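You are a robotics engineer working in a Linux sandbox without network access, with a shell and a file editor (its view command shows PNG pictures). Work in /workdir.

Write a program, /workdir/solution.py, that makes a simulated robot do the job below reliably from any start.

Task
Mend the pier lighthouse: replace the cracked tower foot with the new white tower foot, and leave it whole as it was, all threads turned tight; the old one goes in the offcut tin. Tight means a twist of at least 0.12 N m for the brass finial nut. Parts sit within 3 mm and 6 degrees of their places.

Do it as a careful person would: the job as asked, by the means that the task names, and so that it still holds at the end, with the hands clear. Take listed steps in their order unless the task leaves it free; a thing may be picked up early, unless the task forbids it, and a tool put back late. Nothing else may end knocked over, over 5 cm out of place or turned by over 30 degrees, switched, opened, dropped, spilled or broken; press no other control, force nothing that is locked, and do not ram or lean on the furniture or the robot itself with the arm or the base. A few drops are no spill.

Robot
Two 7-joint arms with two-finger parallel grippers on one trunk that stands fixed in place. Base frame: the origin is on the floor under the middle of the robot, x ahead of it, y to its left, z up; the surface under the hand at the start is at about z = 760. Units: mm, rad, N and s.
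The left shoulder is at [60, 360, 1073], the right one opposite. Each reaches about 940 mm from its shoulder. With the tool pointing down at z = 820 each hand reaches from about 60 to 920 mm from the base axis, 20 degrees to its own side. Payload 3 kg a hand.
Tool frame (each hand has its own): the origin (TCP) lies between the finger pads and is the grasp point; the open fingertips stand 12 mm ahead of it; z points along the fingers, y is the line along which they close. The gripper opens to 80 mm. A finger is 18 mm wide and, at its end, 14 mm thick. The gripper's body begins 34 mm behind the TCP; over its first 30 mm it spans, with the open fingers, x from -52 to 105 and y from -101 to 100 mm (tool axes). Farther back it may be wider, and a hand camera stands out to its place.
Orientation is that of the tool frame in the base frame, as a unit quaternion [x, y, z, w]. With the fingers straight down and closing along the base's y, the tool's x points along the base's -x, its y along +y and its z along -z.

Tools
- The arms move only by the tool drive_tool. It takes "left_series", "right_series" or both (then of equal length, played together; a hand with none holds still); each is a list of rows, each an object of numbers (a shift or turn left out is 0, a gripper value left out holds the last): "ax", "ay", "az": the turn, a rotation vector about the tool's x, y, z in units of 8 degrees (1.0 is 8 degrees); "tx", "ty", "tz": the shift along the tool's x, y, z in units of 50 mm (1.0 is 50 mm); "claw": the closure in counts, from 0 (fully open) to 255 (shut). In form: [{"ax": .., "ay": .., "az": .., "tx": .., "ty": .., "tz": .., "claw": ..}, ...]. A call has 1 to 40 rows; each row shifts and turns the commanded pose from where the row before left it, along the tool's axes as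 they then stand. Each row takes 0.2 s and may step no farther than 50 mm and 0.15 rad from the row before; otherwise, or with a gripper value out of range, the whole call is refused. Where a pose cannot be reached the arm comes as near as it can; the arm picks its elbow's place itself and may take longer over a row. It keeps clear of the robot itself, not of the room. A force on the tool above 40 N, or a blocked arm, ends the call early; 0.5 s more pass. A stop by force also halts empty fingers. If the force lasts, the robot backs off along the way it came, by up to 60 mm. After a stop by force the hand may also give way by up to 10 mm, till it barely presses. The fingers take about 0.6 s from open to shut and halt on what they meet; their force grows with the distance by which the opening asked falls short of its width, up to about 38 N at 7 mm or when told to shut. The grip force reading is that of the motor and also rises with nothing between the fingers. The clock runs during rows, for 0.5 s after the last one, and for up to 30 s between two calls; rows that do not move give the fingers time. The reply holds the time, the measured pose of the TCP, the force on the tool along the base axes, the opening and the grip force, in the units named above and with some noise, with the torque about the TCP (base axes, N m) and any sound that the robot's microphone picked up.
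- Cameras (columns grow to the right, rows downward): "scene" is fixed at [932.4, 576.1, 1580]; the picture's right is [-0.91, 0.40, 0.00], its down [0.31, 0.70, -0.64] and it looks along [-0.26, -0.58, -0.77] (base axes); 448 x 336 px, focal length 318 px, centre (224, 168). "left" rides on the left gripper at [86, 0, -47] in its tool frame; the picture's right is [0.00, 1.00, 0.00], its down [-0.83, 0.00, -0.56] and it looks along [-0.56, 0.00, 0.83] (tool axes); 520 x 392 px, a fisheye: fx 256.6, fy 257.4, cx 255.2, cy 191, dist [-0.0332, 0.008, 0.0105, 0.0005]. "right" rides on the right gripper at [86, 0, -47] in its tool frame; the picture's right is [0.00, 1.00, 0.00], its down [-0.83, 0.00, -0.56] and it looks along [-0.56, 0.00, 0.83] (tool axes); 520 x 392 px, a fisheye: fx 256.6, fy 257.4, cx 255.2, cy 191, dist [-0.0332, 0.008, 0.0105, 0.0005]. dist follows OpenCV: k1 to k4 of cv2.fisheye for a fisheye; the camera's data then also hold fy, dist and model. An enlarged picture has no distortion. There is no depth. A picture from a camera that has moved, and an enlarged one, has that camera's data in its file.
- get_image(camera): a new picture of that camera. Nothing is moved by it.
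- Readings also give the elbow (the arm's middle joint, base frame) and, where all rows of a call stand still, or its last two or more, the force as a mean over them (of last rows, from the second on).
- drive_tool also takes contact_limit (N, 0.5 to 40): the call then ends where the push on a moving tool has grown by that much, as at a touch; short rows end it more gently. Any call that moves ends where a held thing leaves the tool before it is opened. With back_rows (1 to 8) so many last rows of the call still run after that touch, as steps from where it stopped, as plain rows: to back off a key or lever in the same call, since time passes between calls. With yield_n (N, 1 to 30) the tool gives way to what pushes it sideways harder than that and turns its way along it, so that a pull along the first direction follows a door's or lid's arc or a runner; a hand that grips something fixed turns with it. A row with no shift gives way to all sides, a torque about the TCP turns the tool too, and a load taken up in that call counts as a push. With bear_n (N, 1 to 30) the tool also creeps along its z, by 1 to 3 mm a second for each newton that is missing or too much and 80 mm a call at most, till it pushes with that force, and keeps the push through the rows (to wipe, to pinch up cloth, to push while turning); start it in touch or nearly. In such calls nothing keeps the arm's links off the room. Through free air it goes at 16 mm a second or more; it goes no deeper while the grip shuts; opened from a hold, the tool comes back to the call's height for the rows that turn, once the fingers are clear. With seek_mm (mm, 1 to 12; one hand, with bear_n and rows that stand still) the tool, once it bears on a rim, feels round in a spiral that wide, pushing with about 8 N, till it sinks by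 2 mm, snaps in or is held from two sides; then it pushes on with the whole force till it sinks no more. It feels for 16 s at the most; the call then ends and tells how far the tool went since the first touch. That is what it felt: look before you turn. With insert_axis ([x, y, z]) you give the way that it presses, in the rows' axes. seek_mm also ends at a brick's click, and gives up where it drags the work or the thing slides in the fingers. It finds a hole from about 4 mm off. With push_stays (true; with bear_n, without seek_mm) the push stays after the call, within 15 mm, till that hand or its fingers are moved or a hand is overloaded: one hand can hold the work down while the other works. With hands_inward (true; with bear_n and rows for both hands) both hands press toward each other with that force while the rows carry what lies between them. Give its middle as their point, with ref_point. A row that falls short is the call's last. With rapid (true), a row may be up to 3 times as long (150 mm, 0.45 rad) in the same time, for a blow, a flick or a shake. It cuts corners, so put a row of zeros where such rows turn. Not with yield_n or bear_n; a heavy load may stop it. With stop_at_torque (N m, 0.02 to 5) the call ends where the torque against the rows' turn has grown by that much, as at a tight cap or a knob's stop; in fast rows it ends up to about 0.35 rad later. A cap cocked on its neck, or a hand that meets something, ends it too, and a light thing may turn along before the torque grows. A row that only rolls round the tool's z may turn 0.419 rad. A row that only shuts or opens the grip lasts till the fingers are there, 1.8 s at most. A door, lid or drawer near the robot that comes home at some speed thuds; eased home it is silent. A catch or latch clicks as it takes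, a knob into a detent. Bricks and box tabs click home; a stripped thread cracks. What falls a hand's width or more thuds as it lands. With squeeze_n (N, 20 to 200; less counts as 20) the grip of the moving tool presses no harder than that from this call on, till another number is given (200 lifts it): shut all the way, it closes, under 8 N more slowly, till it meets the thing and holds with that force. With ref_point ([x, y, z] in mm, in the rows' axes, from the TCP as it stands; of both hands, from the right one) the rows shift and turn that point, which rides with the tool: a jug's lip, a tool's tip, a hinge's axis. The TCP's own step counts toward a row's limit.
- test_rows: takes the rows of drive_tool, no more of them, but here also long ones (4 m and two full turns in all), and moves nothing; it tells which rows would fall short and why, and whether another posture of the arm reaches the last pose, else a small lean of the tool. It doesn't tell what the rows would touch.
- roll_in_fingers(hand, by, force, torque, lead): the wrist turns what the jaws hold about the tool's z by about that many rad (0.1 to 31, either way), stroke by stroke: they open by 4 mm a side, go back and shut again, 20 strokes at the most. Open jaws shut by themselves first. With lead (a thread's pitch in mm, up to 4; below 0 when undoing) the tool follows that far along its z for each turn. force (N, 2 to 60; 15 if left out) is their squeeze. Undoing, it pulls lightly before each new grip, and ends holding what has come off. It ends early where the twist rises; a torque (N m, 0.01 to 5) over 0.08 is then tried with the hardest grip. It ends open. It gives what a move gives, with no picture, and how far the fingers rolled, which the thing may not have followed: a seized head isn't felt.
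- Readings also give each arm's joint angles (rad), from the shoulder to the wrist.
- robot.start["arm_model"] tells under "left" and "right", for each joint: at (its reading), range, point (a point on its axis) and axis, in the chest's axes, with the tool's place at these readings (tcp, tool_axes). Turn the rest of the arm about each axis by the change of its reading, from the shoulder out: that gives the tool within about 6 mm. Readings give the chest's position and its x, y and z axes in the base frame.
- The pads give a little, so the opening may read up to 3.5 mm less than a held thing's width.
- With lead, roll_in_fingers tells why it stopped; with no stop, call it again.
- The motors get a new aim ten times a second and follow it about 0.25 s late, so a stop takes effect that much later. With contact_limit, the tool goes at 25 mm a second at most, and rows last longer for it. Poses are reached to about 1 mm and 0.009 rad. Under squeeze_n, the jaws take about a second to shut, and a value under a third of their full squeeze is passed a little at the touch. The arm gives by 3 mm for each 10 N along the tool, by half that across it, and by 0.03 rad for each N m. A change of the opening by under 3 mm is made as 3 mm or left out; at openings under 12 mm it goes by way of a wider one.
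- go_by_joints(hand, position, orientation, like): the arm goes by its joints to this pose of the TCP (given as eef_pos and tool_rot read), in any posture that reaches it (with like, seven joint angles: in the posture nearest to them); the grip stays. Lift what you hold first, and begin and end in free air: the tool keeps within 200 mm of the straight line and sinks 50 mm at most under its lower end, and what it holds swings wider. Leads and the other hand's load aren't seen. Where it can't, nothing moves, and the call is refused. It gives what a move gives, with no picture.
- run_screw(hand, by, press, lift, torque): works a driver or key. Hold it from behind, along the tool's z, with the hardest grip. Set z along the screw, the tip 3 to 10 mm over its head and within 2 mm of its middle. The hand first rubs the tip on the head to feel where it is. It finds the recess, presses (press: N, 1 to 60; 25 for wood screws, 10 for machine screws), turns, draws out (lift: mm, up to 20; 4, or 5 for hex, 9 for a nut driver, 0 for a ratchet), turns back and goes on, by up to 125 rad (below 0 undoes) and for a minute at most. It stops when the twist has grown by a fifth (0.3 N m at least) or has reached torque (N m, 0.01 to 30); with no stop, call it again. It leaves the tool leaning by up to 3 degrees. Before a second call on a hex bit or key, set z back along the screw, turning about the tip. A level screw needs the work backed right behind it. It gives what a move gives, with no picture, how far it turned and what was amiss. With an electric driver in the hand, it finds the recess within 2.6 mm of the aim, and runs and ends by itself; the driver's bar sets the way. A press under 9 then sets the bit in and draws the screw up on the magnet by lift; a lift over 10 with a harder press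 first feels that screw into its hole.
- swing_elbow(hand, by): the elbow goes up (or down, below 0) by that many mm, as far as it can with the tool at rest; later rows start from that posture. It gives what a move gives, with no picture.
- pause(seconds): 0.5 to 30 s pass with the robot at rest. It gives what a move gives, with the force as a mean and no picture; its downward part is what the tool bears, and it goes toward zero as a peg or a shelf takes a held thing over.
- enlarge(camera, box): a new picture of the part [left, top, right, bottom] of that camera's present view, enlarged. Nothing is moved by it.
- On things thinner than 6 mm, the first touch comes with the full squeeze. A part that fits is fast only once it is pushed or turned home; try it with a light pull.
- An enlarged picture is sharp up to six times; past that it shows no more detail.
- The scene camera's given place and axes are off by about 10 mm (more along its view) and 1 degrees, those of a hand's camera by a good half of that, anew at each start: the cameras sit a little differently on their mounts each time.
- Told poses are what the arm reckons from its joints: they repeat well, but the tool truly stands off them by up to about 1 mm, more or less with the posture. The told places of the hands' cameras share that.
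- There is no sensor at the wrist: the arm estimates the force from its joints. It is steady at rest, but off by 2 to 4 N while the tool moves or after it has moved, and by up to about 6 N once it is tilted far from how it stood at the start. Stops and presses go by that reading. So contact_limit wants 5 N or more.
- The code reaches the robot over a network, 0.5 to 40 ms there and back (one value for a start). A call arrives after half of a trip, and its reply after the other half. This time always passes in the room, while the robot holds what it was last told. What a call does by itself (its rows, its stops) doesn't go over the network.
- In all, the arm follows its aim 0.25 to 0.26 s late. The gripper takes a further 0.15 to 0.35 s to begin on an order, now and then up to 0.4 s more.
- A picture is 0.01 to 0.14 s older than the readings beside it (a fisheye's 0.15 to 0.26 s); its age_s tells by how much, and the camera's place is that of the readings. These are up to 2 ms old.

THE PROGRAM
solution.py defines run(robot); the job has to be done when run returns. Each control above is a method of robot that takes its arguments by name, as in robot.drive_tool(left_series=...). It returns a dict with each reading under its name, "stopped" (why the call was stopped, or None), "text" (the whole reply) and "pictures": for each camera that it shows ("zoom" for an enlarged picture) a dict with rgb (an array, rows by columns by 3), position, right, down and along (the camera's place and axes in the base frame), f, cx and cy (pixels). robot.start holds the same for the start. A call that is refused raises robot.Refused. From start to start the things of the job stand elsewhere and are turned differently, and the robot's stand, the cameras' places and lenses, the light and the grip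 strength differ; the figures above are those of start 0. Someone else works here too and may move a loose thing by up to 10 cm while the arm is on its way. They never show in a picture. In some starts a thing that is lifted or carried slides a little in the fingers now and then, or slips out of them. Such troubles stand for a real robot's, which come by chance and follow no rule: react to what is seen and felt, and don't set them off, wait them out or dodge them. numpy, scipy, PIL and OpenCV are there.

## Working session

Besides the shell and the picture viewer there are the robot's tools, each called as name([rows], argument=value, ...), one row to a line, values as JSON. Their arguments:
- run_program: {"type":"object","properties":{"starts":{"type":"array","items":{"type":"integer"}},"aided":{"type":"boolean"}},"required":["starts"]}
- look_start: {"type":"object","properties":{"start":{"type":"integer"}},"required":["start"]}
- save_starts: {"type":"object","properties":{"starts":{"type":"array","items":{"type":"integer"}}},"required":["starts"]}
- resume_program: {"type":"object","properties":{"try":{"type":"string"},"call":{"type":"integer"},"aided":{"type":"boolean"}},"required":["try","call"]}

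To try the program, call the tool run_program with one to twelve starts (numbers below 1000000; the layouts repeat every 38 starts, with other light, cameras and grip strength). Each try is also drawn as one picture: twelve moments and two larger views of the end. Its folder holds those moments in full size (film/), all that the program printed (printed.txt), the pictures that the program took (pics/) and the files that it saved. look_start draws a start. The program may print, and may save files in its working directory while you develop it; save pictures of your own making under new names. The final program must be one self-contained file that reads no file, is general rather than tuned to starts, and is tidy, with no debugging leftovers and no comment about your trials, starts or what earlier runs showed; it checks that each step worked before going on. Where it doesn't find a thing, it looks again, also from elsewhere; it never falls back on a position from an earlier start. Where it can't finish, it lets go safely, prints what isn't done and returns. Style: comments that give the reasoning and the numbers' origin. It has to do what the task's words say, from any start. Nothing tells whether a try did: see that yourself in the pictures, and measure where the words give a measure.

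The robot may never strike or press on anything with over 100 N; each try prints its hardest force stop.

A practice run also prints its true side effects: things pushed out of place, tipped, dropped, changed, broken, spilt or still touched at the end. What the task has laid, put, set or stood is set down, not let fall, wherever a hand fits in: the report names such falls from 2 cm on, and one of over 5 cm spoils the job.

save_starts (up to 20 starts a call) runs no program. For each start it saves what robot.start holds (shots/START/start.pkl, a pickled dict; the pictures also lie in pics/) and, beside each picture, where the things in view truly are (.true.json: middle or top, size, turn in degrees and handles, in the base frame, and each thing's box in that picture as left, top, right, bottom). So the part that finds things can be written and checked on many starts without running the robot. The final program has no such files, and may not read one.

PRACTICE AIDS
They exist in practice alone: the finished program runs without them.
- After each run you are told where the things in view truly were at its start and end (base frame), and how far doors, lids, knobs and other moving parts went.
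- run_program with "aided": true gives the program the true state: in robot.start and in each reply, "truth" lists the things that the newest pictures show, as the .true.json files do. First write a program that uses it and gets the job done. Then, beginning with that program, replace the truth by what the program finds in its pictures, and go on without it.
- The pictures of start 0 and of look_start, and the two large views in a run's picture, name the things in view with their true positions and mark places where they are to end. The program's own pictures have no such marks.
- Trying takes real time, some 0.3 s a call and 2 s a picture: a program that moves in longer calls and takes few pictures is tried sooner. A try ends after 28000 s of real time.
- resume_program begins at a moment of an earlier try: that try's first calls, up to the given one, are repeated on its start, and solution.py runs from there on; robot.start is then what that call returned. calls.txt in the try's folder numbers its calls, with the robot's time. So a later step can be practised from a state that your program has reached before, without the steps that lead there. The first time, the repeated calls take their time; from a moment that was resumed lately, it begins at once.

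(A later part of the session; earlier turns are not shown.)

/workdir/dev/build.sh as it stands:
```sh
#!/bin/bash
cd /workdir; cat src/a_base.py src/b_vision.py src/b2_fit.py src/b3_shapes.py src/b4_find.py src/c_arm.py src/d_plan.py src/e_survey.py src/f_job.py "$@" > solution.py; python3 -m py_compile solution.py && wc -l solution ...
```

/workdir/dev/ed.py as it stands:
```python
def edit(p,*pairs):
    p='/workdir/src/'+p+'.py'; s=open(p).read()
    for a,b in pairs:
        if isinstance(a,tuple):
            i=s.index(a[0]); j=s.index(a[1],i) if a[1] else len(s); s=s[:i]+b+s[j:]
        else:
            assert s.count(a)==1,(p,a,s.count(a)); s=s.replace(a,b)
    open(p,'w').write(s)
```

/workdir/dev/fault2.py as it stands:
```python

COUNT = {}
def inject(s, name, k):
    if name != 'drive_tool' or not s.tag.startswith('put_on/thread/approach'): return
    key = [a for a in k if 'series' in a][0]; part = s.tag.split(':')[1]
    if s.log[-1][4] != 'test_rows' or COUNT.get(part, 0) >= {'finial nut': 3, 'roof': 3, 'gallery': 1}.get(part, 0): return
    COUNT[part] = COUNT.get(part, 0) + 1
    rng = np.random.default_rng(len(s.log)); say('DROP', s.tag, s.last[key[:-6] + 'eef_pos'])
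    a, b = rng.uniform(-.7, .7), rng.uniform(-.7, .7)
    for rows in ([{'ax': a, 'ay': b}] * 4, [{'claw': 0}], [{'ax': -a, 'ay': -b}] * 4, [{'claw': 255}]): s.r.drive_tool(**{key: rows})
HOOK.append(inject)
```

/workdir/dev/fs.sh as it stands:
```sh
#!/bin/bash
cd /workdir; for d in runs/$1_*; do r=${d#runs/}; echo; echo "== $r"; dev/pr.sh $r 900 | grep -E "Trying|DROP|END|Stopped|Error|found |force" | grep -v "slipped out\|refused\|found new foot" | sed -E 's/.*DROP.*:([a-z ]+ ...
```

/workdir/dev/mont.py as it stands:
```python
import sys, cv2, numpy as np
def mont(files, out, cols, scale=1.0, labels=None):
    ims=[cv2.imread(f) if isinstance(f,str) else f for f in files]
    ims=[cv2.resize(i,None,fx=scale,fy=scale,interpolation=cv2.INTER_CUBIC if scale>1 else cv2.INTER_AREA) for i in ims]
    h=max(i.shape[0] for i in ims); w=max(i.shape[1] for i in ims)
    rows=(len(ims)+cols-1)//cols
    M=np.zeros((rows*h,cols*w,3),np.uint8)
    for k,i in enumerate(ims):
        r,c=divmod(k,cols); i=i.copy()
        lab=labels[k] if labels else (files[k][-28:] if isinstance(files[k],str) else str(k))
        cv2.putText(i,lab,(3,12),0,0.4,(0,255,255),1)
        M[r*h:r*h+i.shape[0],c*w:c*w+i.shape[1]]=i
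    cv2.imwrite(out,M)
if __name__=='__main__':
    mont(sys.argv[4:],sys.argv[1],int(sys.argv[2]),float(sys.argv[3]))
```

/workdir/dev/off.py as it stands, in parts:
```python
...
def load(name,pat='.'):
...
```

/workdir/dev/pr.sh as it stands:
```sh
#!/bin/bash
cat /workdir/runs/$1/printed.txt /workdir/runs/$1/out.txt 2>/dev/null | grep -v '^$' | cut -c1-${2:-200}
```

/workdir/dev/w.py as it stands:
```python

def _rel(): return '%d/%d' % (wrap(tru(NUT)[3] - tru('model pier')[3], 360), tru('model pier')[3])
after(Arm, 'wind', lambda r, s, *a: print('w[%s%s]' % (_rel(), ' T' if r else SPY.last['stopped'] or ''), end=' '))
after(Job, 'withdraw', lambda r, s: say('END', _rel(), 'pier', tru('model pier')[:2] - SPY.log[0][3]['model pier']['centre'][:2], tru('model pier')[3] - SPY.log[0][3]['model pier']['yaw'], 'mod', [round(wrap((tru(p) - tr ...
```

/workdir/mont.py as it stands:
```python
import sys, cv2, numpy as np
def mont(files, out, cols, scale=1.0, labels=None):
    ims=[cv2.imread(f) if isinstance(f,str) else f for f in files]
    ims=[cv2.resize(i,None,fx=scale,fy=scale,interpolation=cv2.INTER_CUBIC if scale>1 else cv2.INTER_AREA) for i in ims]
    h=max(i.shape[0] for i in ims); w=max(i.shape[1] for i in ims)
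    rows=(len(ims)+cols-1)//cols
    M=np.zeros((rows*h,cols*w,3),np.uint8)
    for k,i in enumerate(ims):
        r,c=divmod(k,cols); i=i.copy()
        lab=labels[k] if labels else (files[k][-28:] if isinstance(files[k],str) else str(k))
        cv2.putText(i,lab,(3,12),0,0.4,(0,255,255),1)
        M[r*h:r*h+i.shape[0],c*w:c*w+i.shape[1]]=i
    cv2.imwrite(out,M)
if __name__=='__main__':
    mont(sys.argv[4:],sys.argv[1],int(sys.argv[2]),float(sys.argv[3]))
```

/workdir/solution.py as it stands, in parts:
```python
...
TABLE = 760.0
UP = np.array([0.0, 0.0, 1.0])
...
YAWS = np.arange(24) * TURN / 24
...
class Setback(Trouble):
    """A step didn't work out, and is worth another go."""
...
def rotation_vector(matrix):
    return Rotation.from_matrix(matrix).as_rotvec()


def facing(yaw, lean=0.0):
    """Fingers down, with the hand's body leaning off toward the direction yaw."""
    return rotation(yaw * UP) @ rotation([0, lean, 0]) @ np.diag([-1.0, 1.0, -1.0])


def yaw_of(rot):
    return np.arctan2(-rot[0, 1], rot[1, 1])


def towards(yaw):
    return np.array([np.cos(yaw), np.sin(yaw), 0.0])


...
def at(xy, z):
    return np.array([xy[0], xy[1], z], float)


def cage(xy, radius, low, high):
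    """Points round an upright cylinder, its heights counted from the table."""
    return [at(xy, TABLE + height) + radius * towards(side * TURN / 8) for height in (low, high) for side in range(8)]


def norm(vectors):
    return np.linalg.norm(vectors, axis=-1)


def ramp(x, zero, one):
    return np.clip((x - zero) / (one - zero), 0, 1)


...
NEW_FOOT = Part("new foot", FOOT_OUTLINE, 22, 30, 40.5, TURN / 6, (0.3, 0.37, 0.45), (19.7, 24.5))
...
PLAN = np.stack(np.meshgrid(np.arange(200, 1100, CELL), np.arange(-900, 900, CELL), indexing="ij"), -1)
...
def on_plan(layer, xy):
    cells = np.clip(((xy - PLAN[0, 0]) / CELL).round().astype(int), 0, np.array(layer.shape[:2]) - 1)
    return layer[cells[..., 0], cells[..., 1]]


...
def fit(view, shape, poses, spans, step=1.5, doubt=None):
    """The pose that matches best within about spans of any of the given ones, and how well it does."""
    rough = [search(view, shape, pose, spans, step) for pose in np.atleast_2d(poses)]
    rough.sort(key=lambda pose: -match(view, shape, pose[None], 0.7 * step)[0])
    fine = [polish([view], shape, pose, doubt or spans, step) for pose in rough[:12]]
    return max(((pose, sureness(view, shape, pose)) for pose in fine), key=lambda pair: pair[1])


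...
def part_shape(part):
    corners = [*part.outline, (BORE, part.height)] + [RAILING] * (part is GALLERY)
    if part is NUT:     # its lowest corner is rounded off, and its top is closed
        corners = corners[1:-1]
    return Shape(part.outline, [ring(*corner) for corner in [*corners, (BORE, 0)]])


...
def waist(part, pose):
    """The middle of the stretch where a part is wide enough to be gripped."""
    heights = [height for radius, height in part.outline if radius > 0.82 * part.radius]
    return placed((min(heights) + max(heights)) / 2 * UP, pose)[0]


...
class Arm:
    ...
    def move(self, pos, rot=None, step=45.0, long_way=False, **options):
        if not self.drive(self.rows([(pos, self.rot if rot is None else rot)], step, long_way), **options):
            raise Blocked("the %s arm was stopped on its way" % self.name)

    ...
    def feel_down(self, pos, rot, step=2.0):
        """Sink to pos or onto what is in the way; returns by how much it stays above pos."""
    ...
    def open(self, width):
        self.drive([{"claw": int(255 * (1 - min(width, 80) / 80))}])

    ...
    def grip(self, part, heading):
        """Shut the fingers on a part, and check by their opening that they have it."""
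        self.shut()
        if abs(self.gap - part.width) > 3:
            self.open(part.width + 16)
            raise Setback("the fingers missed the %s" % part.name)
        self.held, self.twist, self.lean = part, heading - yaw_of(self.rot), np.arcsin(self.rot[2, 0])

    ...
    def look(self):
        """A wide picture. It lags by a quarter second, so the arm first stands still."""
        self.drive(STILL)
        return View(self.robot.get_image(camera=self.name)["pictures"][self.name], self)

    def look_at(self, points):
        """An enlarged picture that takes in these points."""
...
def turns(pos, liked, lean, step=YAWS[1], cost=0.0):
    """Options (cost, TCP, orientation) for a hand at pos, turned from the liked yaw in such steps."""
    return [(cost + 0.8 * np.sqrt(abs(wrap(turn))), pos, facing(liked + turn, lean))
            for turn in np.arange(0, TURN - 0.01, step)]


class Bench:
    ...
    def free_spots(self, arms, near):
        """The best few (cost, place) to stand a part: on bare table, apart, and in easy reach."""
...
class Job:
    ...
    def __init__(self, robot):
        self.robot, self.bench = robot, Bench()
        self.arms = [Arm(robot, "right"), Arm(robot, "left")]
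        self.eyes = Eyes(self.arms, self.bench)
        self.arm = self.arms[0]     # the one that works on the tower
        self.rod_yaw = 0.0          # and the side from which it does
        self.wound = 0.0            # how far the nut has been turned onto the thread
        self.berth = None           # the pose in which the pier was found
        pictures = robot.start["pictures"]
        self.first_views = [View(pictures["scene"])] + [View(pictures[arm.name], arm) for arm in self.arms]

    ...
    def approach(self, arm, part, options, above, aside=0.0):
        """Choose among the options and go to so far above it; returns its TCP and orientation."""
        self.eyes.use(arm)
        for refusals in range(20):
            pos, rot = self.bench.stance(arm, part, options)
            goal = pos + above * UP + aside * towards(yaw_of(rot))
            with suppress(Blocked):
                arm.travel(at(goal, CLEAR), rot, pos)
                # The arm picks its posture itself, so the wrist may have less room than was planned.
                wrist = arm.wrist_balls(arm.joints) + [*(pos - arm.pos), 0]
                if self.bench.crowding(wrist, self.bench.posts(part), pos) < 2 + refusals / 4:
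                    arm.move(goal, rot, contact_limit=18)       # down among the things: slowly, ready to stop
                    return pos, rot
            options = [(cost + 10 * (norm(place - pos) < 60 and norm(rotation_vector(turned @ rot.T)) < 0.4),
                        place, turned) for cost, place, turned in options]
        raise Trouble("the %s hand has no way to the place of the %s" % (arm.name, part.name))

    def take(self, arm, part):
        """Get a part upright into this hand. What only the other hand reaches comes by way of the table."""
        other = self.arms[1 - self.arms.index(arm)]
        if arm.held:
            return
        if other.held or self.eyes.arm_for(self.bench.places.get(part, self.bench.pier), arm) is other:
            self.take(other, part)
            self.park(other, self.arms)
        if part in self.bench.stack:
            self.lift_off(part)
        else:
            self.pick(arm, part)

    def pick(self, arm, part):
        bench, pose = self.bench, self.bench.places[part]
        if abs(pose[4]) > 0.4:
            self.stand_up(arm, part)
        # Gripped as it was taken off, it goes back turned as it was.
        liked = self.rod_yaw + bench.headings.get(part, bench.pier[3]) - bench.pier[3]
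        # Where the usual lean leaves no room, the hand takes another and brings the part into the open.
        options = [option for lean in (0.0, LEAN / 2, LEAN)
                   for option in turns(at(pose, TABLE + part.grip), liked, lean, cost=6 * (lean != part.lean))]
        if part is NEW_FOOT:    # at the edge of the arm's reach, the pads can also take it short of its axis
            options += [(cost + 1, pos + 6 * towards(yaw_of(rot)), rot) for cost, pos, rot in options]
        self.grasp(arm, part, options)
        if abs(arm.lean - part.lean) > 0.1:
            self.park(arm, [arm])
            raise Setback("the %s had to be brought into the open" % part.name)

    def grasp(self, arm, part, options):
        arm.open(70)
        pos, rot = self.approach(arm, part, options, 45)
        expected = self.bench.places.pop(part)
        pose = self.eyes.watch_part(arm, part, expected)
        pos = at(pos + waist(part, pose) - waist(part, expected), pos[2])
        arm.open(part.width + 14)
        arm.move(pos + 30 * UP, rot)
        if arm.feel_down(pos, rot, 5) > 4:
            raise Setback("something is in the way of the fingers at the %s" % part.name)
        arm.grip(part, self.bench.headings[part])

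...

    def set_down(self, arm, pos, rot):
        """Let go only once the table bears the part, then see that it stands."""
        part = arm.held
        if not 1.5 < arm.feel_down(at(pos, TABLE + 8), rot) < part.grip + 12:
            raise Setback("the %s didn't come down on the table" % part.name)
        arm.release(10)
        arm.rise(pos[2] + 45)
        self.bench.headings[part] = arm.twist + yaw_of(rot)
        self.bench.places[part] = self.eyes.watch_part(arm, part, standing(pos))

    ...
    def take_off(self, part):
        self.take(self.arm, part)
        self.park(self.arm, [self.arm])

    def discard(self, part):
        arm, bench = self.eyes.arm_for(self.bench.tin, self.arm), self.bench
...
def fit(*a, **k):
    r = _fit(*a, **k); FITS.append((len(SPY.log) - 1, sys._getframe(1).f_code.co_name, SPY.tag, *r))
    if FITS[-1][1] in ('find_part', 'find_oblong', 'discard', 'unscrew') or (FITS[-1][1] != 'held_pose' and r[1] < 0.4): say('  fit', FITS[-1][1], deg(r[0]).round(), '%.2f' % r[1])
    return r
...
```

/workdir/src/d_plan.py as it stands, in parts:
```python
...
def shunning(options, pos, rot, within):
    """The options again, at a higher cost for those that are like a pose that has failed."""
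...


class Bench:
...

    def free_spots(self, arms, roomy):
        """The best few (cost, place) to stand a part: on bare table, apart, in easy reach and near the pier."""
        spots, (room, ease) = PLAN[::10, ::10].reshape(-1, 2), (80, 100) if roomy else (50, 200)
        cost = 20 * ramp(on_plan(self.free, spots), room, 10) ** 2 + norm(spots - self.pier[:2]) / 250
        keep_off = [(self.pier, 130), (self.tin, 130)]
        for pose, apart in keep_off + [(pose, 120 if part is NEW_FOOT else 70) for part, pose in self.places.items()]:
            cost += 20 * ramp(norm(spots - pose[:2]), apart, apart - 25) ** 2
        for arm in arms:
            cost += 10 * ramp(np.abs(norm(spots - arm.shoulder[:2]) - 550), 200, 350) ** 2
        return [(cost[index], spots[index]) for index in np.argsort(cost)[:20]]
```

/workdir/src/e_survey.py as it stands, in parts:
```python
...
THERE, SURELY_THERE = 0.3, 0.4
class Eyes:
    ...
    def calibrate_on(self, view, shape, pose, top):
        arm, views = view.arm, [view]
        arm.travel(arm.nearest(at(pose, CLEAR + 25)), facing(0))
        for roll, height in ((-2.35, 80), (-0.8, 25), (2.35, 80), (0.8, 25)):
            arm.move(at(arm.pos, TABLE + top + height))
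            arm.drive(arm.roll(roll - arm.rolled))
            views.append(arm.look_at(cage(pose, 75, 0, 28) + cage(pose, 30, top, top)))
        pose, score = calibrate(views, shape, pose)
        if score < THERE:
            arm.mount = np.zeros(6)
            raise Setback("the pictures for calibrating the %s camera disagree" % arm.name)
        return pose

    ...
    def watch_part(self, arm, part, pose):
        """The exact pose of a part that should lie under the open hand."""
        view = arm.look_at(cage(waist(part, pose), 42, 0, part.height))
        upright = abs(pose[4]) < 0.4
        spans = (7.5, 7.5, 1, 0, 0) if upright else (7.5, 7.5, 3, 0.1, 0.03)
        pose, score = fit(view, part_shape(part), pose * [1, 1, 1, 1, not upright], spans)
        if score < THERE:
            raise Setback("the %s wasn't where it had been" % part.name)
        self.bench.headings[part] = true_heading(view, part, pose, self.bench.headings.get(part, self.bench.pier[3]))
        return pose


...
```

```bash
cd /workdir/dev && python3 - <<'E'
from ed import edit
edit('d_plan', (('    def free_spots(self, arms, roomy):', None),
'''    def free_spots(self, arms, room=50, farthest=750):
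        """The best few (cost, place) to stand a part: on bare table, apart, in easy reach and near the pier."""
        spots = PLAN[::10, ::10].reshape(-1, 2)
        cost = 20 * ramp(on_plan(self.free, spots), room, 10) ** 2 + norm(spots - self.pier[:2]) / 250
        keep_off = [(self.pier, 130), (self.tin, 130)]
        for pose, apart in keep_off + [(pose, 120 if part is NEW_FOOT else 70) for part, pose in self.places.items()]:
            cost += 20 * ramp(norm(spots - pose[:2]), apart, apart - 25) ** 2
        for arm in arms:
            out = norm(spots - arm.shoulder[:2])
            cost += 10 * ramp(np.maximum(350 - out, out - farthest), 0, 150) ** 2
        return [(cost[index], spots[index]) for index in np.argsort(cost)[:20]]


'''))
edit('f_job',
('            self.park(other, self.arms)\n', '            self.park(other, self.bench.free_spots(self.arms, 80))      # hands come from two sides\n'),
('''            self.park(arm, [arm])
            raise Setback("the %s had to be brought''', '''            self.park(arm)
            raise Setback("the %s had to be brought'''),
('self.park(self.arm, [self.arm])\n\n', 'self.park(self.arm)\n\n'),
('self.park(self.arm, [self.arm])\n', 'self.park(self.arm)\n'),
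('                    self.park(arm, [arm])\n', '                    self.park(arm)\n'),
('''        self.berth = None           # the pose in which the pier was found
''', '''        self.berth = None           # the pose in which the pier was found
        self.misses = []            # the poses in which a hand has failed to pick up the part in hand
'''.replace('the part in hand', 'the next part')),
(('    def grasp(self, arm, part, options):', '    def set_down('),
'''    def grasp(self, arm, part, options, look=True):
        """Take a part from the table. Someone may move it while the hand is on its way, hence the last look."""
        for miss in self.misses:
            options = shunning(options, *miss, 10)
        arm.open(70)
        pos, rot = self.approach(arm, part, options, 45)
        self.misses.append((pos, rot))
        expected = self.bench.places.pop(part)
        if look:
            pos = at(pos + (self.eyes.watch_part(arm, part, expected) - expected)[:3], pos[2])
        arm.open(part.width + 14)
        arm.move(pos + 30 * UP, rot)
        if arm.feel_down(pos, rot) > 4:
            raise Setback("something is in the way of the fingers at the %s" % part.name)
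        arm.grip(part, self.bench.headings.get(part, 0.0))
        self.misses.clear()

    def stand_up(self, arm, part):
        """Tip a fallen part by a swing of the hand: from its head onto its side, or from its side so far that
        it rights itself. With the TCP 18 mm high, the hand's back clears the table up to a lean of 54 degrees
        and its camera down to -27. Taken 5 mm beside its middle, the part ends lower, which allows 7 more."""
        pose, options = self.bench.places[part], []
        middle = np.maximum(waist(part, pose), [-np.inf, -np.inf, TABLE + 18])
        for top in YAWS if pose[4] > 2.8 else [pose[3]]:
            for yaw, leans in ((top, (54, 27, 0, -27)), (top + np.pi, (-27, 0, 27, 54))):
                # A swing that is too short at least brings it to a better place.
                options += [(3 * rank, middle + 5 * towards(top), facing(yaw, lean))
                            for rank, lean in enumerate(np.radians(leans))]
        self.grasp(arm, part, options, look=False)      # seen end on, it shows too little of itself
        side = np.sign((arm.pos - middle) @ towards(yaw_of(arm.rot)))
        swing = pose[4] - np.radians(92 if pose[4] > 2 else 12)
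        arm.lean = np.clip(arm.lean - side * swing, *np.radians([-34, 61]))
        self.park(arm, self.bench.free_spots([arm], 80, 650))
        del self.bench.places[part]
        raise Setback("the %s had to be stood up" % part.name)

    def park(self, arm, spots=None):
        """Stand the held part on free table."""
        part, options = arm.held, []
        for cost, spot in spots or self.bench.free_spots([arm]):
            options += turns(at(spot, TABLE + part.grip), yaw_of(arm.rot), arm.lean, cost=cost)
        self.set_down(arm, *self.approach(arm, part, options, 25))

'''),
('''            options = [(cost + 10 * (norm(place - pos) < 60 and norm(rotation_vector(turned @ rot.T)) < 0.4),
                        place, turned) for cost, place, turned in options]
''', '''            options = shunning(options, pos, rot, 60)
'''))
edit('e_survey', (('        """The exact pose of a part that should lie under the open hand."""', '        if score < THERE:\n            raise Setback("the %s wasn'),
'''        """The exact pose of a part that should stand under the open hand."""
        view = arm.look_at(cage(pose, 42, 0, part.height))
        pose, score = fit(view, part_shape(part), pose, (7.5, 7.5, 1, 0, 0))
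'''))
E
cd ..; sed -n '/def watch_part/,/^def held/p' src/e_survey.py; dev/build.sh; awk 'length>120' solution.py
```

```text
    def watch_part(self, arm, part, pose):
        """The exact pose of a part that should stand under the open hand."""
        view = arm.look_at(cage(pose, 42, 0, part.height))
        pose, score = fit(view, part_shape(part), pose, (7.5, 7.5, 1, 0, 0))
        if score < THERE:
            raise Setback("the %s wasn't where it had been" % part.name)
        self.bench.headings[part] = true_heading(view, part, pose, self.bench.headings.get(part, self.bench.pier[3]))
        return pose


def held_pose(view, part):
1384 solution.py
```

```bash
cd /workdir; sed -i "s/{'finial nut': 3, 'roof': 3, 'gallery': 1}/{'finial nut': 2, 'roof': 3, 'gallery': 1, 'red tower top': 1}/" dev/fault2.py; dev/build.sh dev/spy.py dev/w.py dev/fault2.py
```

```text
1461 solution.py
```

run_program(starts=[3019,3020,3026,3002,3010,3035], aided=true)

```text
start 3019: the program ran to its end; ended at 2093 s after 1356 calls; force stops 0; side effects: submarine broken; picture: runs/037_start3019/film.png
truly, at the start (base frame, mm): model pier middle [787.0, -186.0, 832.0], turned 145.0 degrees; white tower foot middle [925.0, -277.0, 778.0], turned 105.0 degrees; red tower top middle [787.0, -186.0, 833.0], turned 145.0 degrees; black gallery middle [787.0, -186.0, 856.0], turned 145.0 degrees; yellow lantern middle [787.0, -186.0, 869.0], turned 145.0 degrees; green roof middle [787.0, -186.0, 888.0], turned 145.0 degrees; brass finial nut middle [787.0, -186.0, 906.0], turned 145.0 degrees; cracked tower foot middle [787.0, -186.0, 800.0], turned 145.0 degrees; offcut tin top [850.0, 310.0, 761.0], turned 90.0 degrees; model aircraft carrier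 middle [465.0, -204.0, 856.0], turned 90.0 degrees; tiny swept-wing attack jet middle [556.0, -278.0, 786.0], turned 89.0 degrees; tiny wide-winged bomber middle [553.0, -220.0, 788.0], turned 90.0 degrees; tiny mid-size delta jet middle [555.0, -309.0, 786.0], turned 90.0 degrees; ship nameplate middle [534.0, -206.0, 786.0], turned 90.0 degrees; aircraft sprue middle [576.0, -256.0, 778.0], turned 90.0 degrees; tiny short-winged fighter middle [602.0, -273.0, 768.0], turned 90.0 degrees
truly, at the end (base frame, mm): model pier middle [787.0, -187.0, 832.0], turned 145.0 degrees; white tower foot middle [787.0, -186.0, 800.0], turned 86.0 degrees; red tower top middle [787.0, -186.0, 833.0], turned 106.0 degrees; black gallery middle [787.0, -186.0, 856.0], turned 161.0 degrees; yellow lantern middle [787.0, -186.0, 869.0], turned 142.0 degrees; green roof middle [786.0, -186.0, 888.0], turned 157.0 degrees; brass finial nut middle [787.0, -187.0, 906.0], turned -66.0 degrees; cracked tower foot middle [847.0, 307.0, 782.0], turned 80.0 degrees; offcut tin top [850.0, 310.0, 761.0], turned 90.0 degrees; dial middle [580.0, 410.0, 808.0], turned to 0.0 degrees (shut 0.0, open 355.0); kitchen timer middle [580.0, 410.0, 777.0], turned 90.0 degrees; tiny mid-size delta jet middle [555.0, -309.0, 786.0], turned 90.0 degrees; model aircraft carrier middle [460.0, -205.0, 856.0], turned 94.0 degrees; tiny swept-wing attack jet middle [556.0, -278.0, 786.0], turned 89.0 degrees; tiny radar housing middle [557.0, -321.0, 767.0], turned 90.0 degrees; wooden display base middle [450.0, -219.0, 775.0], turned 90.0 degrees
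truly, parts that move: dial turns from 0 (shut) to 355 (open) degrees: 0 at the start, 0 to 0 on the way, 0 at the end; kitchen scale tare button slides from 0 (shut) to 2 (open) mm: -0 at the start, -0 to -0 on the way, -0 at the end; booklet cover turns from 0 (shut) to 180 (open) degrees: -0 at the start, -0 to -0 on the way, -0 at the end

start 3020: the program ran to its end; ended at 1715 s after 1137 calls; force stops 0; side effects: none; picture: runs/037_start3020/film.png
truly, at the start (base frame, mm): model pier middle [641.0, -89.0, 832.0], turned -105.0 degrees; white tower foot middle [603.0, 9.0, 778.0], turned -79.0 degrees; red tower top middle [641.0, -89.0, 833.0], turned -105.0 degrees; black gallery middle [641.0, -89.0, 856.0], turned -105.0 degrees; yellow lantern middle [641.0, -89.0, 869.0], turned -105.0 degrees; green roof middle [641.0, -89.0, 888.0], turned -105.0 degrees; brass finial nut middle [641.0, -89.0, 906.0], turned -105.0 degrees; cracked tower foot middle [641.0, -89.0, 800.0], turned -105.0 degrees; offcut tin top [700.0, -560.0, 761.0], turned -90.0 degrees; frigate hull middle [630.0, 190.0, 769.0], turned -93.0 degrees; destroyer hull middle [700.0, 200.0, 769.0], turned -78.0 degrees; cork sanding block middle [640.0, -400.0, 772.0], turned -82.0 degrees; tug hull middle [785.0, 200.0, 770.0], turned -85.0 degrees; tiny jet middle [640.0, -228.0, 764.0], turned -90.0 degrees; spare runner middle [640.0, -230.0, 762.0], turned -90.0 degrees; dusting brush middle [615.0, -570.0, 776.0], turned -87.0 degrees
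truly, at the end (base frame, mm): model pier middle [640.0, -89.0, 832.0], turned -105.0 degrees; white tower foot middle [639.0, -89.0, 800.0], turned -105.0 degrees; red tower top middle [640.0, -89.0, 833.0], turned -81.0 degrees; black gallery middle [640.0, -89.0, 856.0], turned -172.0 degrees; yellow lantern middle [640.0, -89.0, 869.0], turned -106.0 degrees; green roof middle [640.0, -89.0, 888.0], turned -167.0 degrees; brass finial nut middle [640.0, -89.0, 906.0], turned -5.0 degrees; cracked tower foot middle [700.0, -559.0, 782.0], turned 161.0 degrees; offcut tin top [700.0, -560.0, 761.0], turned -90.0 degrees; cork sanding block middle [640.0, -400.0, 772.0], turned -82.0 degrees; blue detail brush middle [655.0, 419.0, 763.0], turned -93.0 degrees; dusting brush middle [615.0, -570.0, 776.0], turned -87.0 degrees; red paint brush middle [695.0, 429.0, 763.0], turned -86.0 degrees
truly, parts that move: booklet cover turns from 0 (shut) to 180 (open) degrees: -0 at the start, -0 to -0 on the way, -0 at the end; dial turns from 0 (shut) to 355 (open) degrees: 0 at the start, 0 to 0 on the way, 0 at the end; right table drawer slides from 0 (shut) to 310 (open) mm: 0 at the start, 0 to 0 on the way, 0 at the end; middle table drawer slides from 0 (shut) to 310 (open) mm: 0 at the start, 0 to 0 on the way, 0 at the end; kitchen scale tare button slides from 0 (shut) to 2 (open) mm: -0 at the start, -0 to -0 on the way, -0 at the end; left table drawer slides from 0 (shut) to 310 (open) mm: 0 at the start, 0 to 0 on the way, 0 at the end

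start 3026: the program ran to its end; ended at 1346 s after 1038 calls; force stops 0; side effects: none; picture: runs/037_start3026/film.png
truly, at the start (base frame, mm): model pier middle [613.0, -81.0, 832.0], turned -33.0 degrees; white tower foot middle [628.0, 22.0, 778.0], turned -71.0 degrees; red tower top middle [613.0, -81.0, 833.0], turned -33.0 degrees; black gallery middle [613.0, -81.0, 856.0], turned -33.0 degrees; yellow lantern middle [613.0, -81.0, 869.0], turned -33.0 degrees; green roof middle [613.0, -81.0, 888.0], turned -33.0 degrees; brass finial nut middle [613.0, -81.0, 906.0], turned -33.0 degrees; cracked tower foot middle [613.0, -81.0, 800.0], turned -33.0 degrees; offcut tin top [700.0, -560.0, 761.0], turned -90.0 degrees; frigate hull middle [630.0, 190.0, 769.0], turned -93.0 degrees; destroyer hull middle [700.0, 200.0, 769.0], turned -78.0 degrees; cork sanding block middle [640.0, -400.0, 772.0], turned -82.0 degrees; tiny jet middle [640.0, -228.0, 764.0], turned -90.0 degrees; spare runner middle [640.0, -230.0, 762.0], turned -90.0 degrees
truly, at the end (base frame, mm): model pier middle [613.0, -81.0, 832.0], turned -33.0 degrees; white tower foot middle [613.0, -80.0, 800.0], turned -93.0 degrees; red tower top middle [613.0, -80.0, 833.0], turned -17.0 degrees; black gallery middle [613.0, -80.0, 856.0], turned -48.0 degrees; yellow lantern middle [613.0, -80.0, 869.0], turned -33.0 degrees; green roof middle [613.0, -80.0, 888.0], turned -40.0 degrees; brass finial nut middle [511.0, -147.0, 770.0], turned 11.0 degrees; cracked tower foot middle [700.0, -560.0, 782.0], turned 156.0 degrees; offcut tin top [700.0, -560.0, 761.0], turned -90.0 degrees; frigate hull middle [630.0, 190.0, 769.0], turned -93.0 degrees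; destroyer hull middle [700.0, 200.0, 769.0], turned -78.0 degrees; blue detail brush middle [655.0, 419.0, 763.0], turned -93.0 degrees; tug hull middle [785.0, 200.0, 770.0], turned -85.0 degrees; red paint brush middle [695.0, 429.0, 763.0], turned -86.0 degrees; kitchen scale tare button middle [784.0, 375.0, 779.0], slid to -0.0 (shut 0.0, open 2.0)
truly, parts that move: middle table drawer slides from 0 (shut) to 310 (open) mm: 0 at the start, 0 to 0 on the way, 0 at the end; kitchen scale tare button slides from 0 (shut) to 2 (open) mm: -0 at the start, -0 to -0 on the way, -0 at the end; booklet cover turns from 0 (shut) to 180 (open) degrees: -0 at the start, -0 to -0 on the way, -0 at the end; dial turns from 0 (shut) to 355 (open) degrees: 0 at the start, 0 to 0 on the way, 0 at the end; right table drawer slides from 0 (shut) to 310 (open) mm: 0 at the start, 0 to 0 on the way, 0 at the end; left table drawer slides from 0 (shut) to 310 (open) mm: 0 at the start, 0 to 0 on the way, 0 at the end

start 3002: the program ran to its end; ended at 1915 s after 1259 calls; force stops 0; side effects: none; picture: runs/037_start3002/film.png
truly, at the start (base frame, mm): model pier middle [761.0, -169.0, 832.0], turned 135.0 degrees; white tower foot middle [915.0, -247.0, 778.0], turned 110.0 degrees; red tower top middle [761.0, -169.0, 833.0], turned 135.0 degrees; black gallery middle [761.0, -169.0, 856.0], turned 135.0 degrees; yellow lantern middle [761.0, -169.0, 869.0], turned 135.0 degrees; green roof middle [761.0, -169.0, 888.0], turned 135.0 degrees; brass finial nut middle [761.0, -169.0, 906.0], turned 135.0 degrees; cracked tower foot middle [761.0, -169.0, 800.0], turned 135.0 degrees; offcut tin top [850.0, 310.0, 761.0], turned 90.0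 degrees; model aircraft carrier middle [464.0, -204.0, 856.0], turned 90.0 degrees; tiny swept-wing attack jet middle [555.0, -278.0, 786.0], turned 89.0 degrees; tiny wide-winged bomber middle [552.0, -220.0, 788.0], turned 90.0 degrees; ship nameplate middle [534.0, -207.0, 786.0], turned 90.0 degrees; tiny mid-size delta jet middle [555.0, -309.0, 786.0], turned 90.0 degrees; model submarine middle [481.0, -15.0, 859.0], turned 93.0 degrees; aircraft sprue middle [576.0, -256.0, 778.0], turned 90.0 degrees
truly, at the end (base frame, mm): model pier middle [762.0, -168.0, 832.0], turned 135.0 degrees; white tower foot middle [762.0, -169.0, 800.0], turned 135.0 degrees; red tower top middle [762.0, -168.0, 833.0], turned 143.0 degrees; black gallery middle [762.0, -168.0, 856.0], turned 143.0 degrees; yellow lantern middle [762.0, -168.0, 869.0], turned 134.0 degrees; green roof middle [762.0, -169.0, 888.0], turned 139.0 degrees; brass finial nut middle [762.0, -168.0, 906.0], turned -154.0 degrees; cracked tower foot middle [850.0, 307.0, 782.0], turned 131.0 degrees; offcut tin top [850.0, 310.0, 761.0], turned 90.0 degrees; dial middle [580.0, 410.0, 808.0], turned to 0.0 degrees (shut 0.0, open 355.0); kitchen timer middle [580.0, 410.0, 777.0], turned 90.0 degrees; tiny mid-size delta jet middle [555.0, -309.0, 786.0], turned 90.0 degrees; model aircraft carrier middle [464.0, -204.0, 856.0], turned 90.0 degrees; tiny swept-wing attack jet middle [555.0, -278.0, 786.0], turned 89.0 degrees; tiny radar housing middle [557.0, -321.0, 767.0], turned 90.0 degrees; wooden display base middle [449.0, -219.0, 775.0], turned 90.0 degrees
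truly, parts that move: dial turns from 0 (shut) to 355 (open) degrees: 0 at the start, 0 to 0 on the way, 0 at the end; booklet cover turns from 0 (shut) to 180 (open) degrees: -0 at the start, -0 to -0 on the way, -0 at the end; kitchen scale tare button slides from 0 (shut) to 2 (open) mm: -0 at the start, -0 to -0 on the way, -0 at the end

start 3010: the program ran to its end; ended at 1473 s after 974 calls; force stops 0; side effects: none; picture: runs/037_start3010/film.png
truly, at the start (base frame, mm): model pier middle [569.0, -85.0, 832.0], turned -128.0 degrees; white tower foot middle [653.0, -5.0, 778.0], turned -109.0 degrees; red tower top middle [569.0, -85.0, 833.0], turned -128.0 degrees; black gallery middle [569.0, -85.0, 856.0], turned -128.0 degrees; yellow lantern middle [569.0, -85.0, 869.0], turned -128.0 degrees; green roof middle [569.0, -85.0, 888.0], turned -128.0 degrees; brass finial nut middle [569.0, -85.0, 906.0], turned -128.0 degrees; cracked tower foot middle [569.0, -85.0, 800.0], turned -128.0 degrees; offcut tin top [700.0, -560.0, 761.0], turned -90.0 degrees; cork sanding block middle [640.0, -400.0, 772.0], turned -82.0 degrees; frigate hull middle [630.0, 190.0, 769.0], turned -93.0 degrees; dusting brush middle [615.0, -570.0, 776.0], turned -87.0 degrees; destroyer hull middle [700.0, 200.0, 769.0], turned -78.0 degrees; offcut tin middle [700.0, -560.0, 774.0], turned -96.0 degrees; tiny jet middle [640.0, -228.0, 764.0], turned -90.0 degrees; spare runner middle [640.0, -230.0, 762.0], turned -90.0 degrees
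truly, at the end (base frame, mm): model pier middle [570.0, -85.0, 832.0], turned -128.0 degrees; white tower foot middle [569.0, -85.0, 800.0], turned -69.0 degrees; red tower top middle [570.0, -85.0, 833.0], turned -128.0 degrees; black gallery middle [570.0, -85.0, 856.0], turned -141.0 degrees; yellow lantern middle [569.0, -85.0, 869.0], turned -127.0 degrees; green roof middle [569.0, -85.0, 888.0], turned -127.0 degrees; brass finial nut middle [570.0, -85.0, 906.0], turned -71.0 degrees; cracked tower foot middle [699.0, -559.0, 782.0], turned 32.0 degrees; offcut tin top [700.0, -560.0, 761.0], turned -90.0 degrees; cork sanding block middle [640.0, -400.0, 772.0], turned -82.0 degrees; blue detail brush middle [655.0, 419.0, 763.0], turned -93.0 degrees; dusting brush middle [615.0, -570.0, 776.0], turned -87.0 degrees; red paint brush middle [695.0, 429.0, 763.0], turned -86.0 degrees
truly, parts that move: right table drawer slides from 0 (shut) to 310 (open) mm: 0 at the start, 0 to 0 on the way, 0 at the end; middle table drawer slides from 0 (shut) to 310 (open) mm: 0 at the start, 0 to 0 on the way, 0 at the end; dial turns from 0 (shut) to 355 (open) degrees: 0 at the start, 0 to 0 on the way, 0 at the end; booklet cover turns from 0 (shut) to 180 (open) degrees: -0 at the start, -0 to -0 on the way, -0 at the end

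start 3035: the program ran to its end; ended at 1600 s after 1039 calls; force stops 0; side effects: none; picture: runs/037_start3035/film.png
truly, at the start (base frame, mm): model pier middle [593.0, -66.0, 832.0], turned -50.0 degrees; white tower foot middle [616.0, 61.0, 778.0], turned -91.0 degrees; red tower top middle [593.0, -66.0, 833.0], turned -50.0 degrees; black gallery middle [593.0, -66.0, 856.0], turned -50.0 degrees; yellow lantern middle [593.0, -66.0, 869.0], turned -50.0 degrees; green roof middle [593.0, -66.0, 888.0], turned -50.0 degrees; brass finial nut middle [593.0, -66.0, 906.0], turned -50.0 degrees; cracked tower foot middle [593.0, -66.0, 800.0], turned -50.0 degrees; offcut tin top [700.0, -560.0, 761.0], turned -90.0 degrees; cork sanding block middle [640.0, -400.0, 772.0], turned -82.0 degrees; tiny jet middle [640.0, -228.0, 764.0], turned -90.0 degrees; spare runner middle [640.0, -230.0, 762.0], turned -90.0 degrees; frigate hull middle [630.0, 190.0, 769.0], turned -93.0 degrees; dusting brush middle [615.0, -570.0, 776.0], turned -87.0 degrees; offcut tin middle [700.0, -560.0, 774.0], turned -96.0 degrees; destroyer hull middle [700.0, 200.0, 769.0], turned -78.0 degrees
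truly, at the end (base frame, mm): model pier middle [593.0, -66.0, 832.0], turned -50.0 degrees; white tower foot middle [593.0, -66.0, 800.0], turned -111.0 degrees; red tower top middle [593.0, -66.0, 833.0], turned -59.0 degrees; black gallery middle [593.0, -66.0, 856.0], turned 143.0 degrees; yellow lantern middle [593.0, -66.0, 869.0], turned -50.0 degrees; green roof middle [593.0, -66.0, 888.0], turned -75.0 degrees; brass finial nut middle [593.0, -66.0, 906.0], turned 80.0 degrees; cracked tower foot middle [699.0, -559.0, 782.0], turned 139.0 degrees; offcut tin top [700.0, -560.0, 761.0], turned -90.0 degrees; cork sanding block middle [640.0, -400.0, 772.0], turned -82.0 degrees; blue detail brush middle [655.0, 419.0, 763.0], turned -93.0 degrees; dusting brush middle [615.0, -570.0, 776.0], turned -87.0 degrees; red paint brush middle [695.0, 429.0, 763.0], turned -86.0 degrees
truly, parts that move: middle table drawer slides from 0 (shut) to 310 (open) mm: 0 at the start, 0 to 0 on the way, 0 at the end; right table drawer slides from 0 (shut) to 310 (open) mm: 0 at the start, 0 to 0 on the way, 0 at the end; booklet cover turns from 0 (shut) to 180 (open) degrees: -0 at the start, -0 to -0 on the way, -0 at the end; dial turns from 0 (shut) to 355 (open) degrees: 0 at the start, 0 to 0 on the way, 0 at the end; kitchen scale tare button slides from 0 (shut) to 2 (open) mm: -0 at the start, -0 to -0 on the way, -0 at the end; left table drawer slides from 0 (shut) to 310 (open) mm: 0 at the start, 0 to 0 on the way, 0 at the end
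```

```bash
cd /workdir; dev/fs.sh 037 500; dev/pr.sh 037_start3019 170 | grep -B2 -A1 "  !" | head -50
```

```text
== 037_start3002
cracked foot had to be brought into the open. 
DROP red tower top: [791,74 t0|0] 
DROP gallery: [596,-538 t0|0] 
DROP roof: [654,-402 t0|0] 
DROP roof: [662,-400 t0|0] 
DROP roof: [662,-405 t0|0] 
DROP finial nut: [727,-286 t134|134] GONE [793,37 t90|90] GONE [674,273 t90|90] up [616,259 t0|0] finial nut had to be brought into the open. 
DROP finial nut: [780,-40 t0|0] [792,-36 t0|0] 1231 1915.2 END 71/135 pier [1. 1.] 0.0 mod [0, 8, -1] 

== 037_start3010

DROP red tower top: [557,-182 t95|95] up [520,-339 t0|0] 
DROP gallery: [414,-128 t90|90] up [522,-355 t0|0] 
DROP roof: [456,29 t0|0] 
DROP roof: [449,46 t0|0] 
DROP roof: [441,68 t0|0] 
DROP finial nut: [432,-119 t0|0] 
DROP finial nut: [451,-6 t134|134] GONE [518,-325 t90|90] up [518,-324 t0|0] 946 1473.4 END 57/-128 pier [1. 0.] 0.0 mod [-1, 10, 1] 

== 037_start3019

DROP red tower top: [720,-78 t0|0] [706,-82 t0|0] 
DROP gallery: [786,-34 t90|90] up [661,-102 t0|0] 
DROP roof: [604,-373 t180|180]   ! 744 put_on/take/pick/stand_up/park/set_down:roof drive_tool crash stopped in row 11 (right hand): the force on the tool changed by as much as was asked; the commanded GONE [660,-160 t90|90] up [658,-153 t0|0] 
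DROP roof: [659,-149 t0|0] 
DROP roof: [659,-150 t0|0] 
DROP finial nut: [761,-230 t0|0] Trying again: something is in the way of the fingers at the finial nut. [757,-230 t180|0] GONE [644,-109 t90|90] up [683,-104 t0|0] 
DROP finial nut: [861,57 t0|0] finial nut had to be brought into the open. finial nut had to be brought into the open. 1328 2092.8 END 149/145 pier [ 0. -1.] 0.0 mod [1, -6, -3] 

== 037_start3020

DROP red tower top: [729,-256 t95|95] GONE [520,-386 t95|95] up [740,-317 t0|0] 
DROP gallery: [503,-310 t180|180] GONE [740,-361 t90|90] up [458,198 t0|0] 
DROP roof: [528,-220 t0|0] 
DROP roof: [521,-214 t0|0] 
DROP roof: [527,-219 t180|180] GONE [739,-319 t90|90] up [459,201 t0|0] 
DROP finial nut: [497,-148 t0|0] 
DROP finial nut: [561,-133 t134|134] up [566,42 t90|90] up [522,56 t0|0] 1106 1715.0 END 100/-105 pier [-1.  0.] 0.0 mod [0, 0, -1] 

== 037_start3026
GONE 
DROP red tower top: [479,-338 t0|0] 
DROP gallery: [734,-177 t180|180] GONE [436,174 t90|90] up [460,160 t0|0] 
DROP roof: [524,-220 t0|0] 
DROP roof: [499,-208 t0|0] 
DROP roof: [519,-224 t0|0] 
DROP finial nut: Stopped: the finial nut is nowhere to be seen. Not done: put on the , set the pier straight, take the hands away. 

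== 037_start3035

DROP red tower top: [429,-141 t0|0] 
DROP gallery: [422,-120 t180|180] GONE [480,157 t90|90] up [460,161 t0|0] 
DROP roof: [473,36 t0|0] 
DROP roof: [476,39 t0|0] 
DROP roof: [500,51 t0|0] 
DROP finial nut: [457,-146 t134|134] GONE [526,-281 t90|90] up [434,-320 t0|0] 
DROP finial nut: [475,-193 t134|134] GONE [520,-274 t90|89] up [500,-326 t0|0] 1011 1600.4 END 130/-50 pier [0. 0.] 0.0 mod [-1, -10, 0] 
396 623.3 at put_on/take/pick/grasp/approach:red tower top [720. -78. 784.] 150 j4 1.67
  ** JUMP 403 put_on/thread/approach:red tower top red tower top [720.0, -79.0, 775.0] [706. -82. 775.] 0
  ! 403 put_on/thread/approach:red tower top drive_tool None stopped in row 4 (right hand): the held thing left the tool; the commanded pose is now the measured 
Trying again: the red tower top slipped out of the fingers.
--
721 1093.4 at put_on/take/pick/stand_up/grasp/approach:roof [ 608. -375.  778.] 150 j4 1.86
743 1142.1 at put_on/take/pick/stand_up/park/approach:roof [ 660. -160.  776.] 105 j4 1.53
  ! 744 put_on/take/pick/stand_up/park/set_down:roof drive_tool crash stopped in row 11 (right hand): the force on the tool changed by as much as was asked; the commanded
750 1150.3   fit watch_part [ 660. -163.  758.    0.    0.] 0.09
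```

```bash
cd /workdir && dev/pr.sh 037_start3026 150 | grep -A22 "DROP.*nut" | cut -c1-130; cat dev/off.py | head -60; python3 - <<'E'
import pickle, numpy as np
from scipy.spatial.transform import Rotation as R
for r in ('031_start473','037_start3019'):
    L=pickle.load(open('runs/%s/log.pkl'%r,'rb'))
    for n in ('model aircraft carrier','model submarine'):
        o=None
        for i,l in enumerate(L):
            t=l[3].get(n)
            if t and (o is None or t['centre']!=o['centre'] or t['yaw']!=o['yaw']):
                m=R.from_quat(l[2]['right_tool_rot']).as_matrix()
                print(r,i,l[0][-40:],l[2]['right_eef_pos'],round(np.degrees(np.arctan2(-m[0,1],m[1,1]))),round(np.degrees(np.arcsin(m[2,0]))),n[6:12],t['centre'],t['yaw'],t['size'] if o is None else '')
                o=t
E
```

```text
756 1111.7 DROP put_on/thread/approach:finial nut [500.9, 41.8, 970.1]
  ** JUMP 757 put_on/thread/approach:finial nut brass finial nut [501.0, 41.0, 967.0] [ 511. -147.  770.] 90
Trying again: the finial nut slipped out of the fingers.
765 1127.6   fit find_oblong [612. -79. 760. -32.   0.] 0.56
773 1133.9   fit height_on_rod [611. -79. 904.   0.   0.] -0.07
775 1134.7   fit find_part [ 512. -156.  770.  101.   90.] 0.36
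777 1136.2   fit find_part [682. -78. 775.  19. 134.] 0.20
779 1137.6   fit find_part [968. -71. 775.   4. 134.] 0.21
781 1139.1   fit find_part [1003.   66.  760.    0.    0.] 0.15
783 1140.6   fit find_part [ 642. -124.  775.   19.  134.] 0.21
785 1142.2   fit find_part [951. -24. 775.  -5. 134.] 0.11
787 1143.8   fit find_part [566. -51. 775.  42. 134.] 0.19
795 1151.9   fit height_on_rod [611. -80. 904.   0.   0.] -0.01
797 1152.8   fit find_part [ 511. -155.  770.  101.   90.] 0.38
799 1154.4   fit find_part [669.  30. 775.  66. 134.] 0.25
801 1156.1   fit find_part [621. 107. 775.  77. 134.] 0.18
803 1157.7   fit find_part [648.  -7. 770. 242.  90.] 0.23
805 1159.3   fit find_part [555. -68. 770. 147.  90.] 0.21
807 1161.0   fit find_part [ 648. -122.  775.  243.  134.] 0.15
809 1162.6   fit find_part [567. -46. 775.  73. 134.] 0.24
817 1172.2   fit height_on_rod [612. -78. 903.   0.   0.] -0.01
819 1173.0   fit find_part [ 512. -156.  770.  102.   90.] 0.27
821 1174.6   fit find_part [985.  -4. 770. 355.  90.] 0.22
# offline helpers
import pickle,glob,re,sys,time,numpy as np,cv2
sys.path.insert(0,'/workdir/dev')
np.set_printoptions(precision=2,suppress=True,linewidth=200)
import types
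S=types.ModuleType('S'); sys.modules['S']=S
exec(compile(''.join(open(f).read() for f in ['/workdir/src/a_base.py','/workdir/src/b_vision.py']+sorted(glob.glob('/workdir/src/b[0-9]*.py'))+sorted(glob.glob('/workdir/src/[c-z]*.py'))),'all','exec'),S.__dict__)
globals().update({k:v for k,v in S.__dict__.items() if not k.startswith('__')})
from mont import mont
NAMES = {OLD_FOOT: 'cracked tower foot', NEW_FOOT: 'white tower foot', TOWER_TOP: 'red tower top', GALLERY: 'black gallery', LANTERN: 'yellow lantern', ROOF: 'green roof', NUT: 'brass finial nut'}
BYNAME={p.name:p for p in NAMES}
class FakeArm:
    def __init__(s,name): s.name=name; s.mount=np.zeros(6); s.held=None
    read=Arm.read
def load(name,pat='.'):
    arms={h:FakeArm(h) for h in('left','right')}; out=[]
    for i,tag,rep,last,T in pickle.load(open('/workdir/data/%s.pkl'%name,'rb')):
        if not re.search(pat,tag): continue
        for c,p in rep['pictures'].items():
            a=None
            if c!='scene':
                a=arms[min(arms,key=lambda h:norm(np.array(p['position'])-last[h+'_eef_pos']))]; a.read(last)
                if norm(a.pos-p['position'])>130: a=None
            v=View(p,a); v.tag,v.i,v.T,v.cam=tag,i,T,c; out.append(v)
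    return arms,out
RUNS=[f.split('/')[-1][:-4] for f in sorted(glob.glob('/workdir/data/*_start*.pkl'))]
def draw(view,items,scale=1.5,im=None):
    if im is None: im=cv2.resize(view.rgb.astype(np.uint8)[...,::-1],None,fx=scale,fy=scale,interpolation=cv2.INTER_CUBIC)
    for k,(shape,pose) in enumerate(items):
        for u in view.project(placed(shape.seen(view,pose)[:,0],pose)):
            cv2.circle(im,tuple((((u+.5)*scale-.5)*16).astype(int).tolist()),14,[(255,0,255),(0,255,255),(255,255,0)][k%3],-1,cv2.LINE_AA,4)
    return im
def tpose(T,name):
    t=T[name]; return np.array([*t['centre'][:2],t['foot_top_z'][0],np.radians(t['yaw']),0])
ALL=[OLD_FOOT,TOWER_TOP,GALLERY,LANTERN,ROOF,NUT]; NEW=[NEW_FOOT]+ALL[1:]
def loadc(name,pat):
    arms,V=load(name,pat); arms['right'].mount=pickle.load(open('/workdir/data/mounts10.pkl','rb'))[name]; return arms,V
def stats(name,E,sc=None):
    E=np.array(E); print('%-22s n=%3d'%(name,len(E)),'mean',E.mean(0),'sd',E.std(0),'max',abs(E).max(0),*(['score',np.percentile(sc,[0,10,50])] if sc else []))
def bias(v): return np.r_[v.pos+v.rot@CAMERA-v.lens['position'],0,0]
def loadr(run,pat='.',idx=None):
    """views of a spied run, with its calibrated mounts"""
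    arms={h:FakeArm(h) for h in('left','right')}; out=[]
    for m in re.finditer(r'calibrated (\w+) \[([^\]]*)\]',''.join(open(f).read() for f in glob.glob('/workdir/runs/%s/[po]*.txt'%run))): arms[m[1]].mount=np.array(m[2].split(),float)
    for i,(tag,rep,last,T,call,args) in enumerate(pickle.load(open('/workdir/runs/%s/log.pkl'%run,'rb'))):
        if call not in('enlarge','get_image') or not re.search(pat,tag) or (idx and i not in idx): continue
        for c,p in rep['pictures'].items():
            a=arms.get(args['camera'])
            if a: a.read(last)
            v=View(p,a); v.tag,v.i,v.T,v.cam,v.run=tag,i,T,c,run; v.part=BYNAME.get(tag.split(':')[1]); out.append(v)
    return out
def crop(v,items,centre,size=300,scale=1.5):
    u=v.project(centre[None])[0]*scale; return cv2.getRectSubPix(draw(v,items,scale),(size,size),(float(u[0]),float(u[1])))
031_start473 0 : [452.1, -277.5, 1129.3] 0 0 aircra [465.0, -204.0, 856.0] 90.0 [563.0, 175.0, 144.0]
031_start473 414 put_on/thread/approach:gallery [556.8, -207.8, 1019.1] 60 0 aircra [461.0, -206.0, 856.0] 95.0 
031_start473 0 : [452.1, -277.5, 1129.3] 0 0 submar [481.0, -15.0, 859.0] 93.0 [150.0, 24.0, 34.0]
037_start3019 0 : [553.8, -274.3, 1170.2] 0 0 aircra [465.0, -204.0, 856.0] 90.0 [563.0, 175.0, 144.0]
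037_start3019 762 find_part/likely_places/look_over:roof [570.0, -159.1, 1029.7] 0 0 aircra [460.0, -205.0, 856.0] 94.0 
037_start3019 232 take_off/park/approach:gallery [553.9, -193.7, 1020.3] 63 0 submar [481.0, -15.0, 859.0] 93.0 [150.0, 24.0, 34.0]
```

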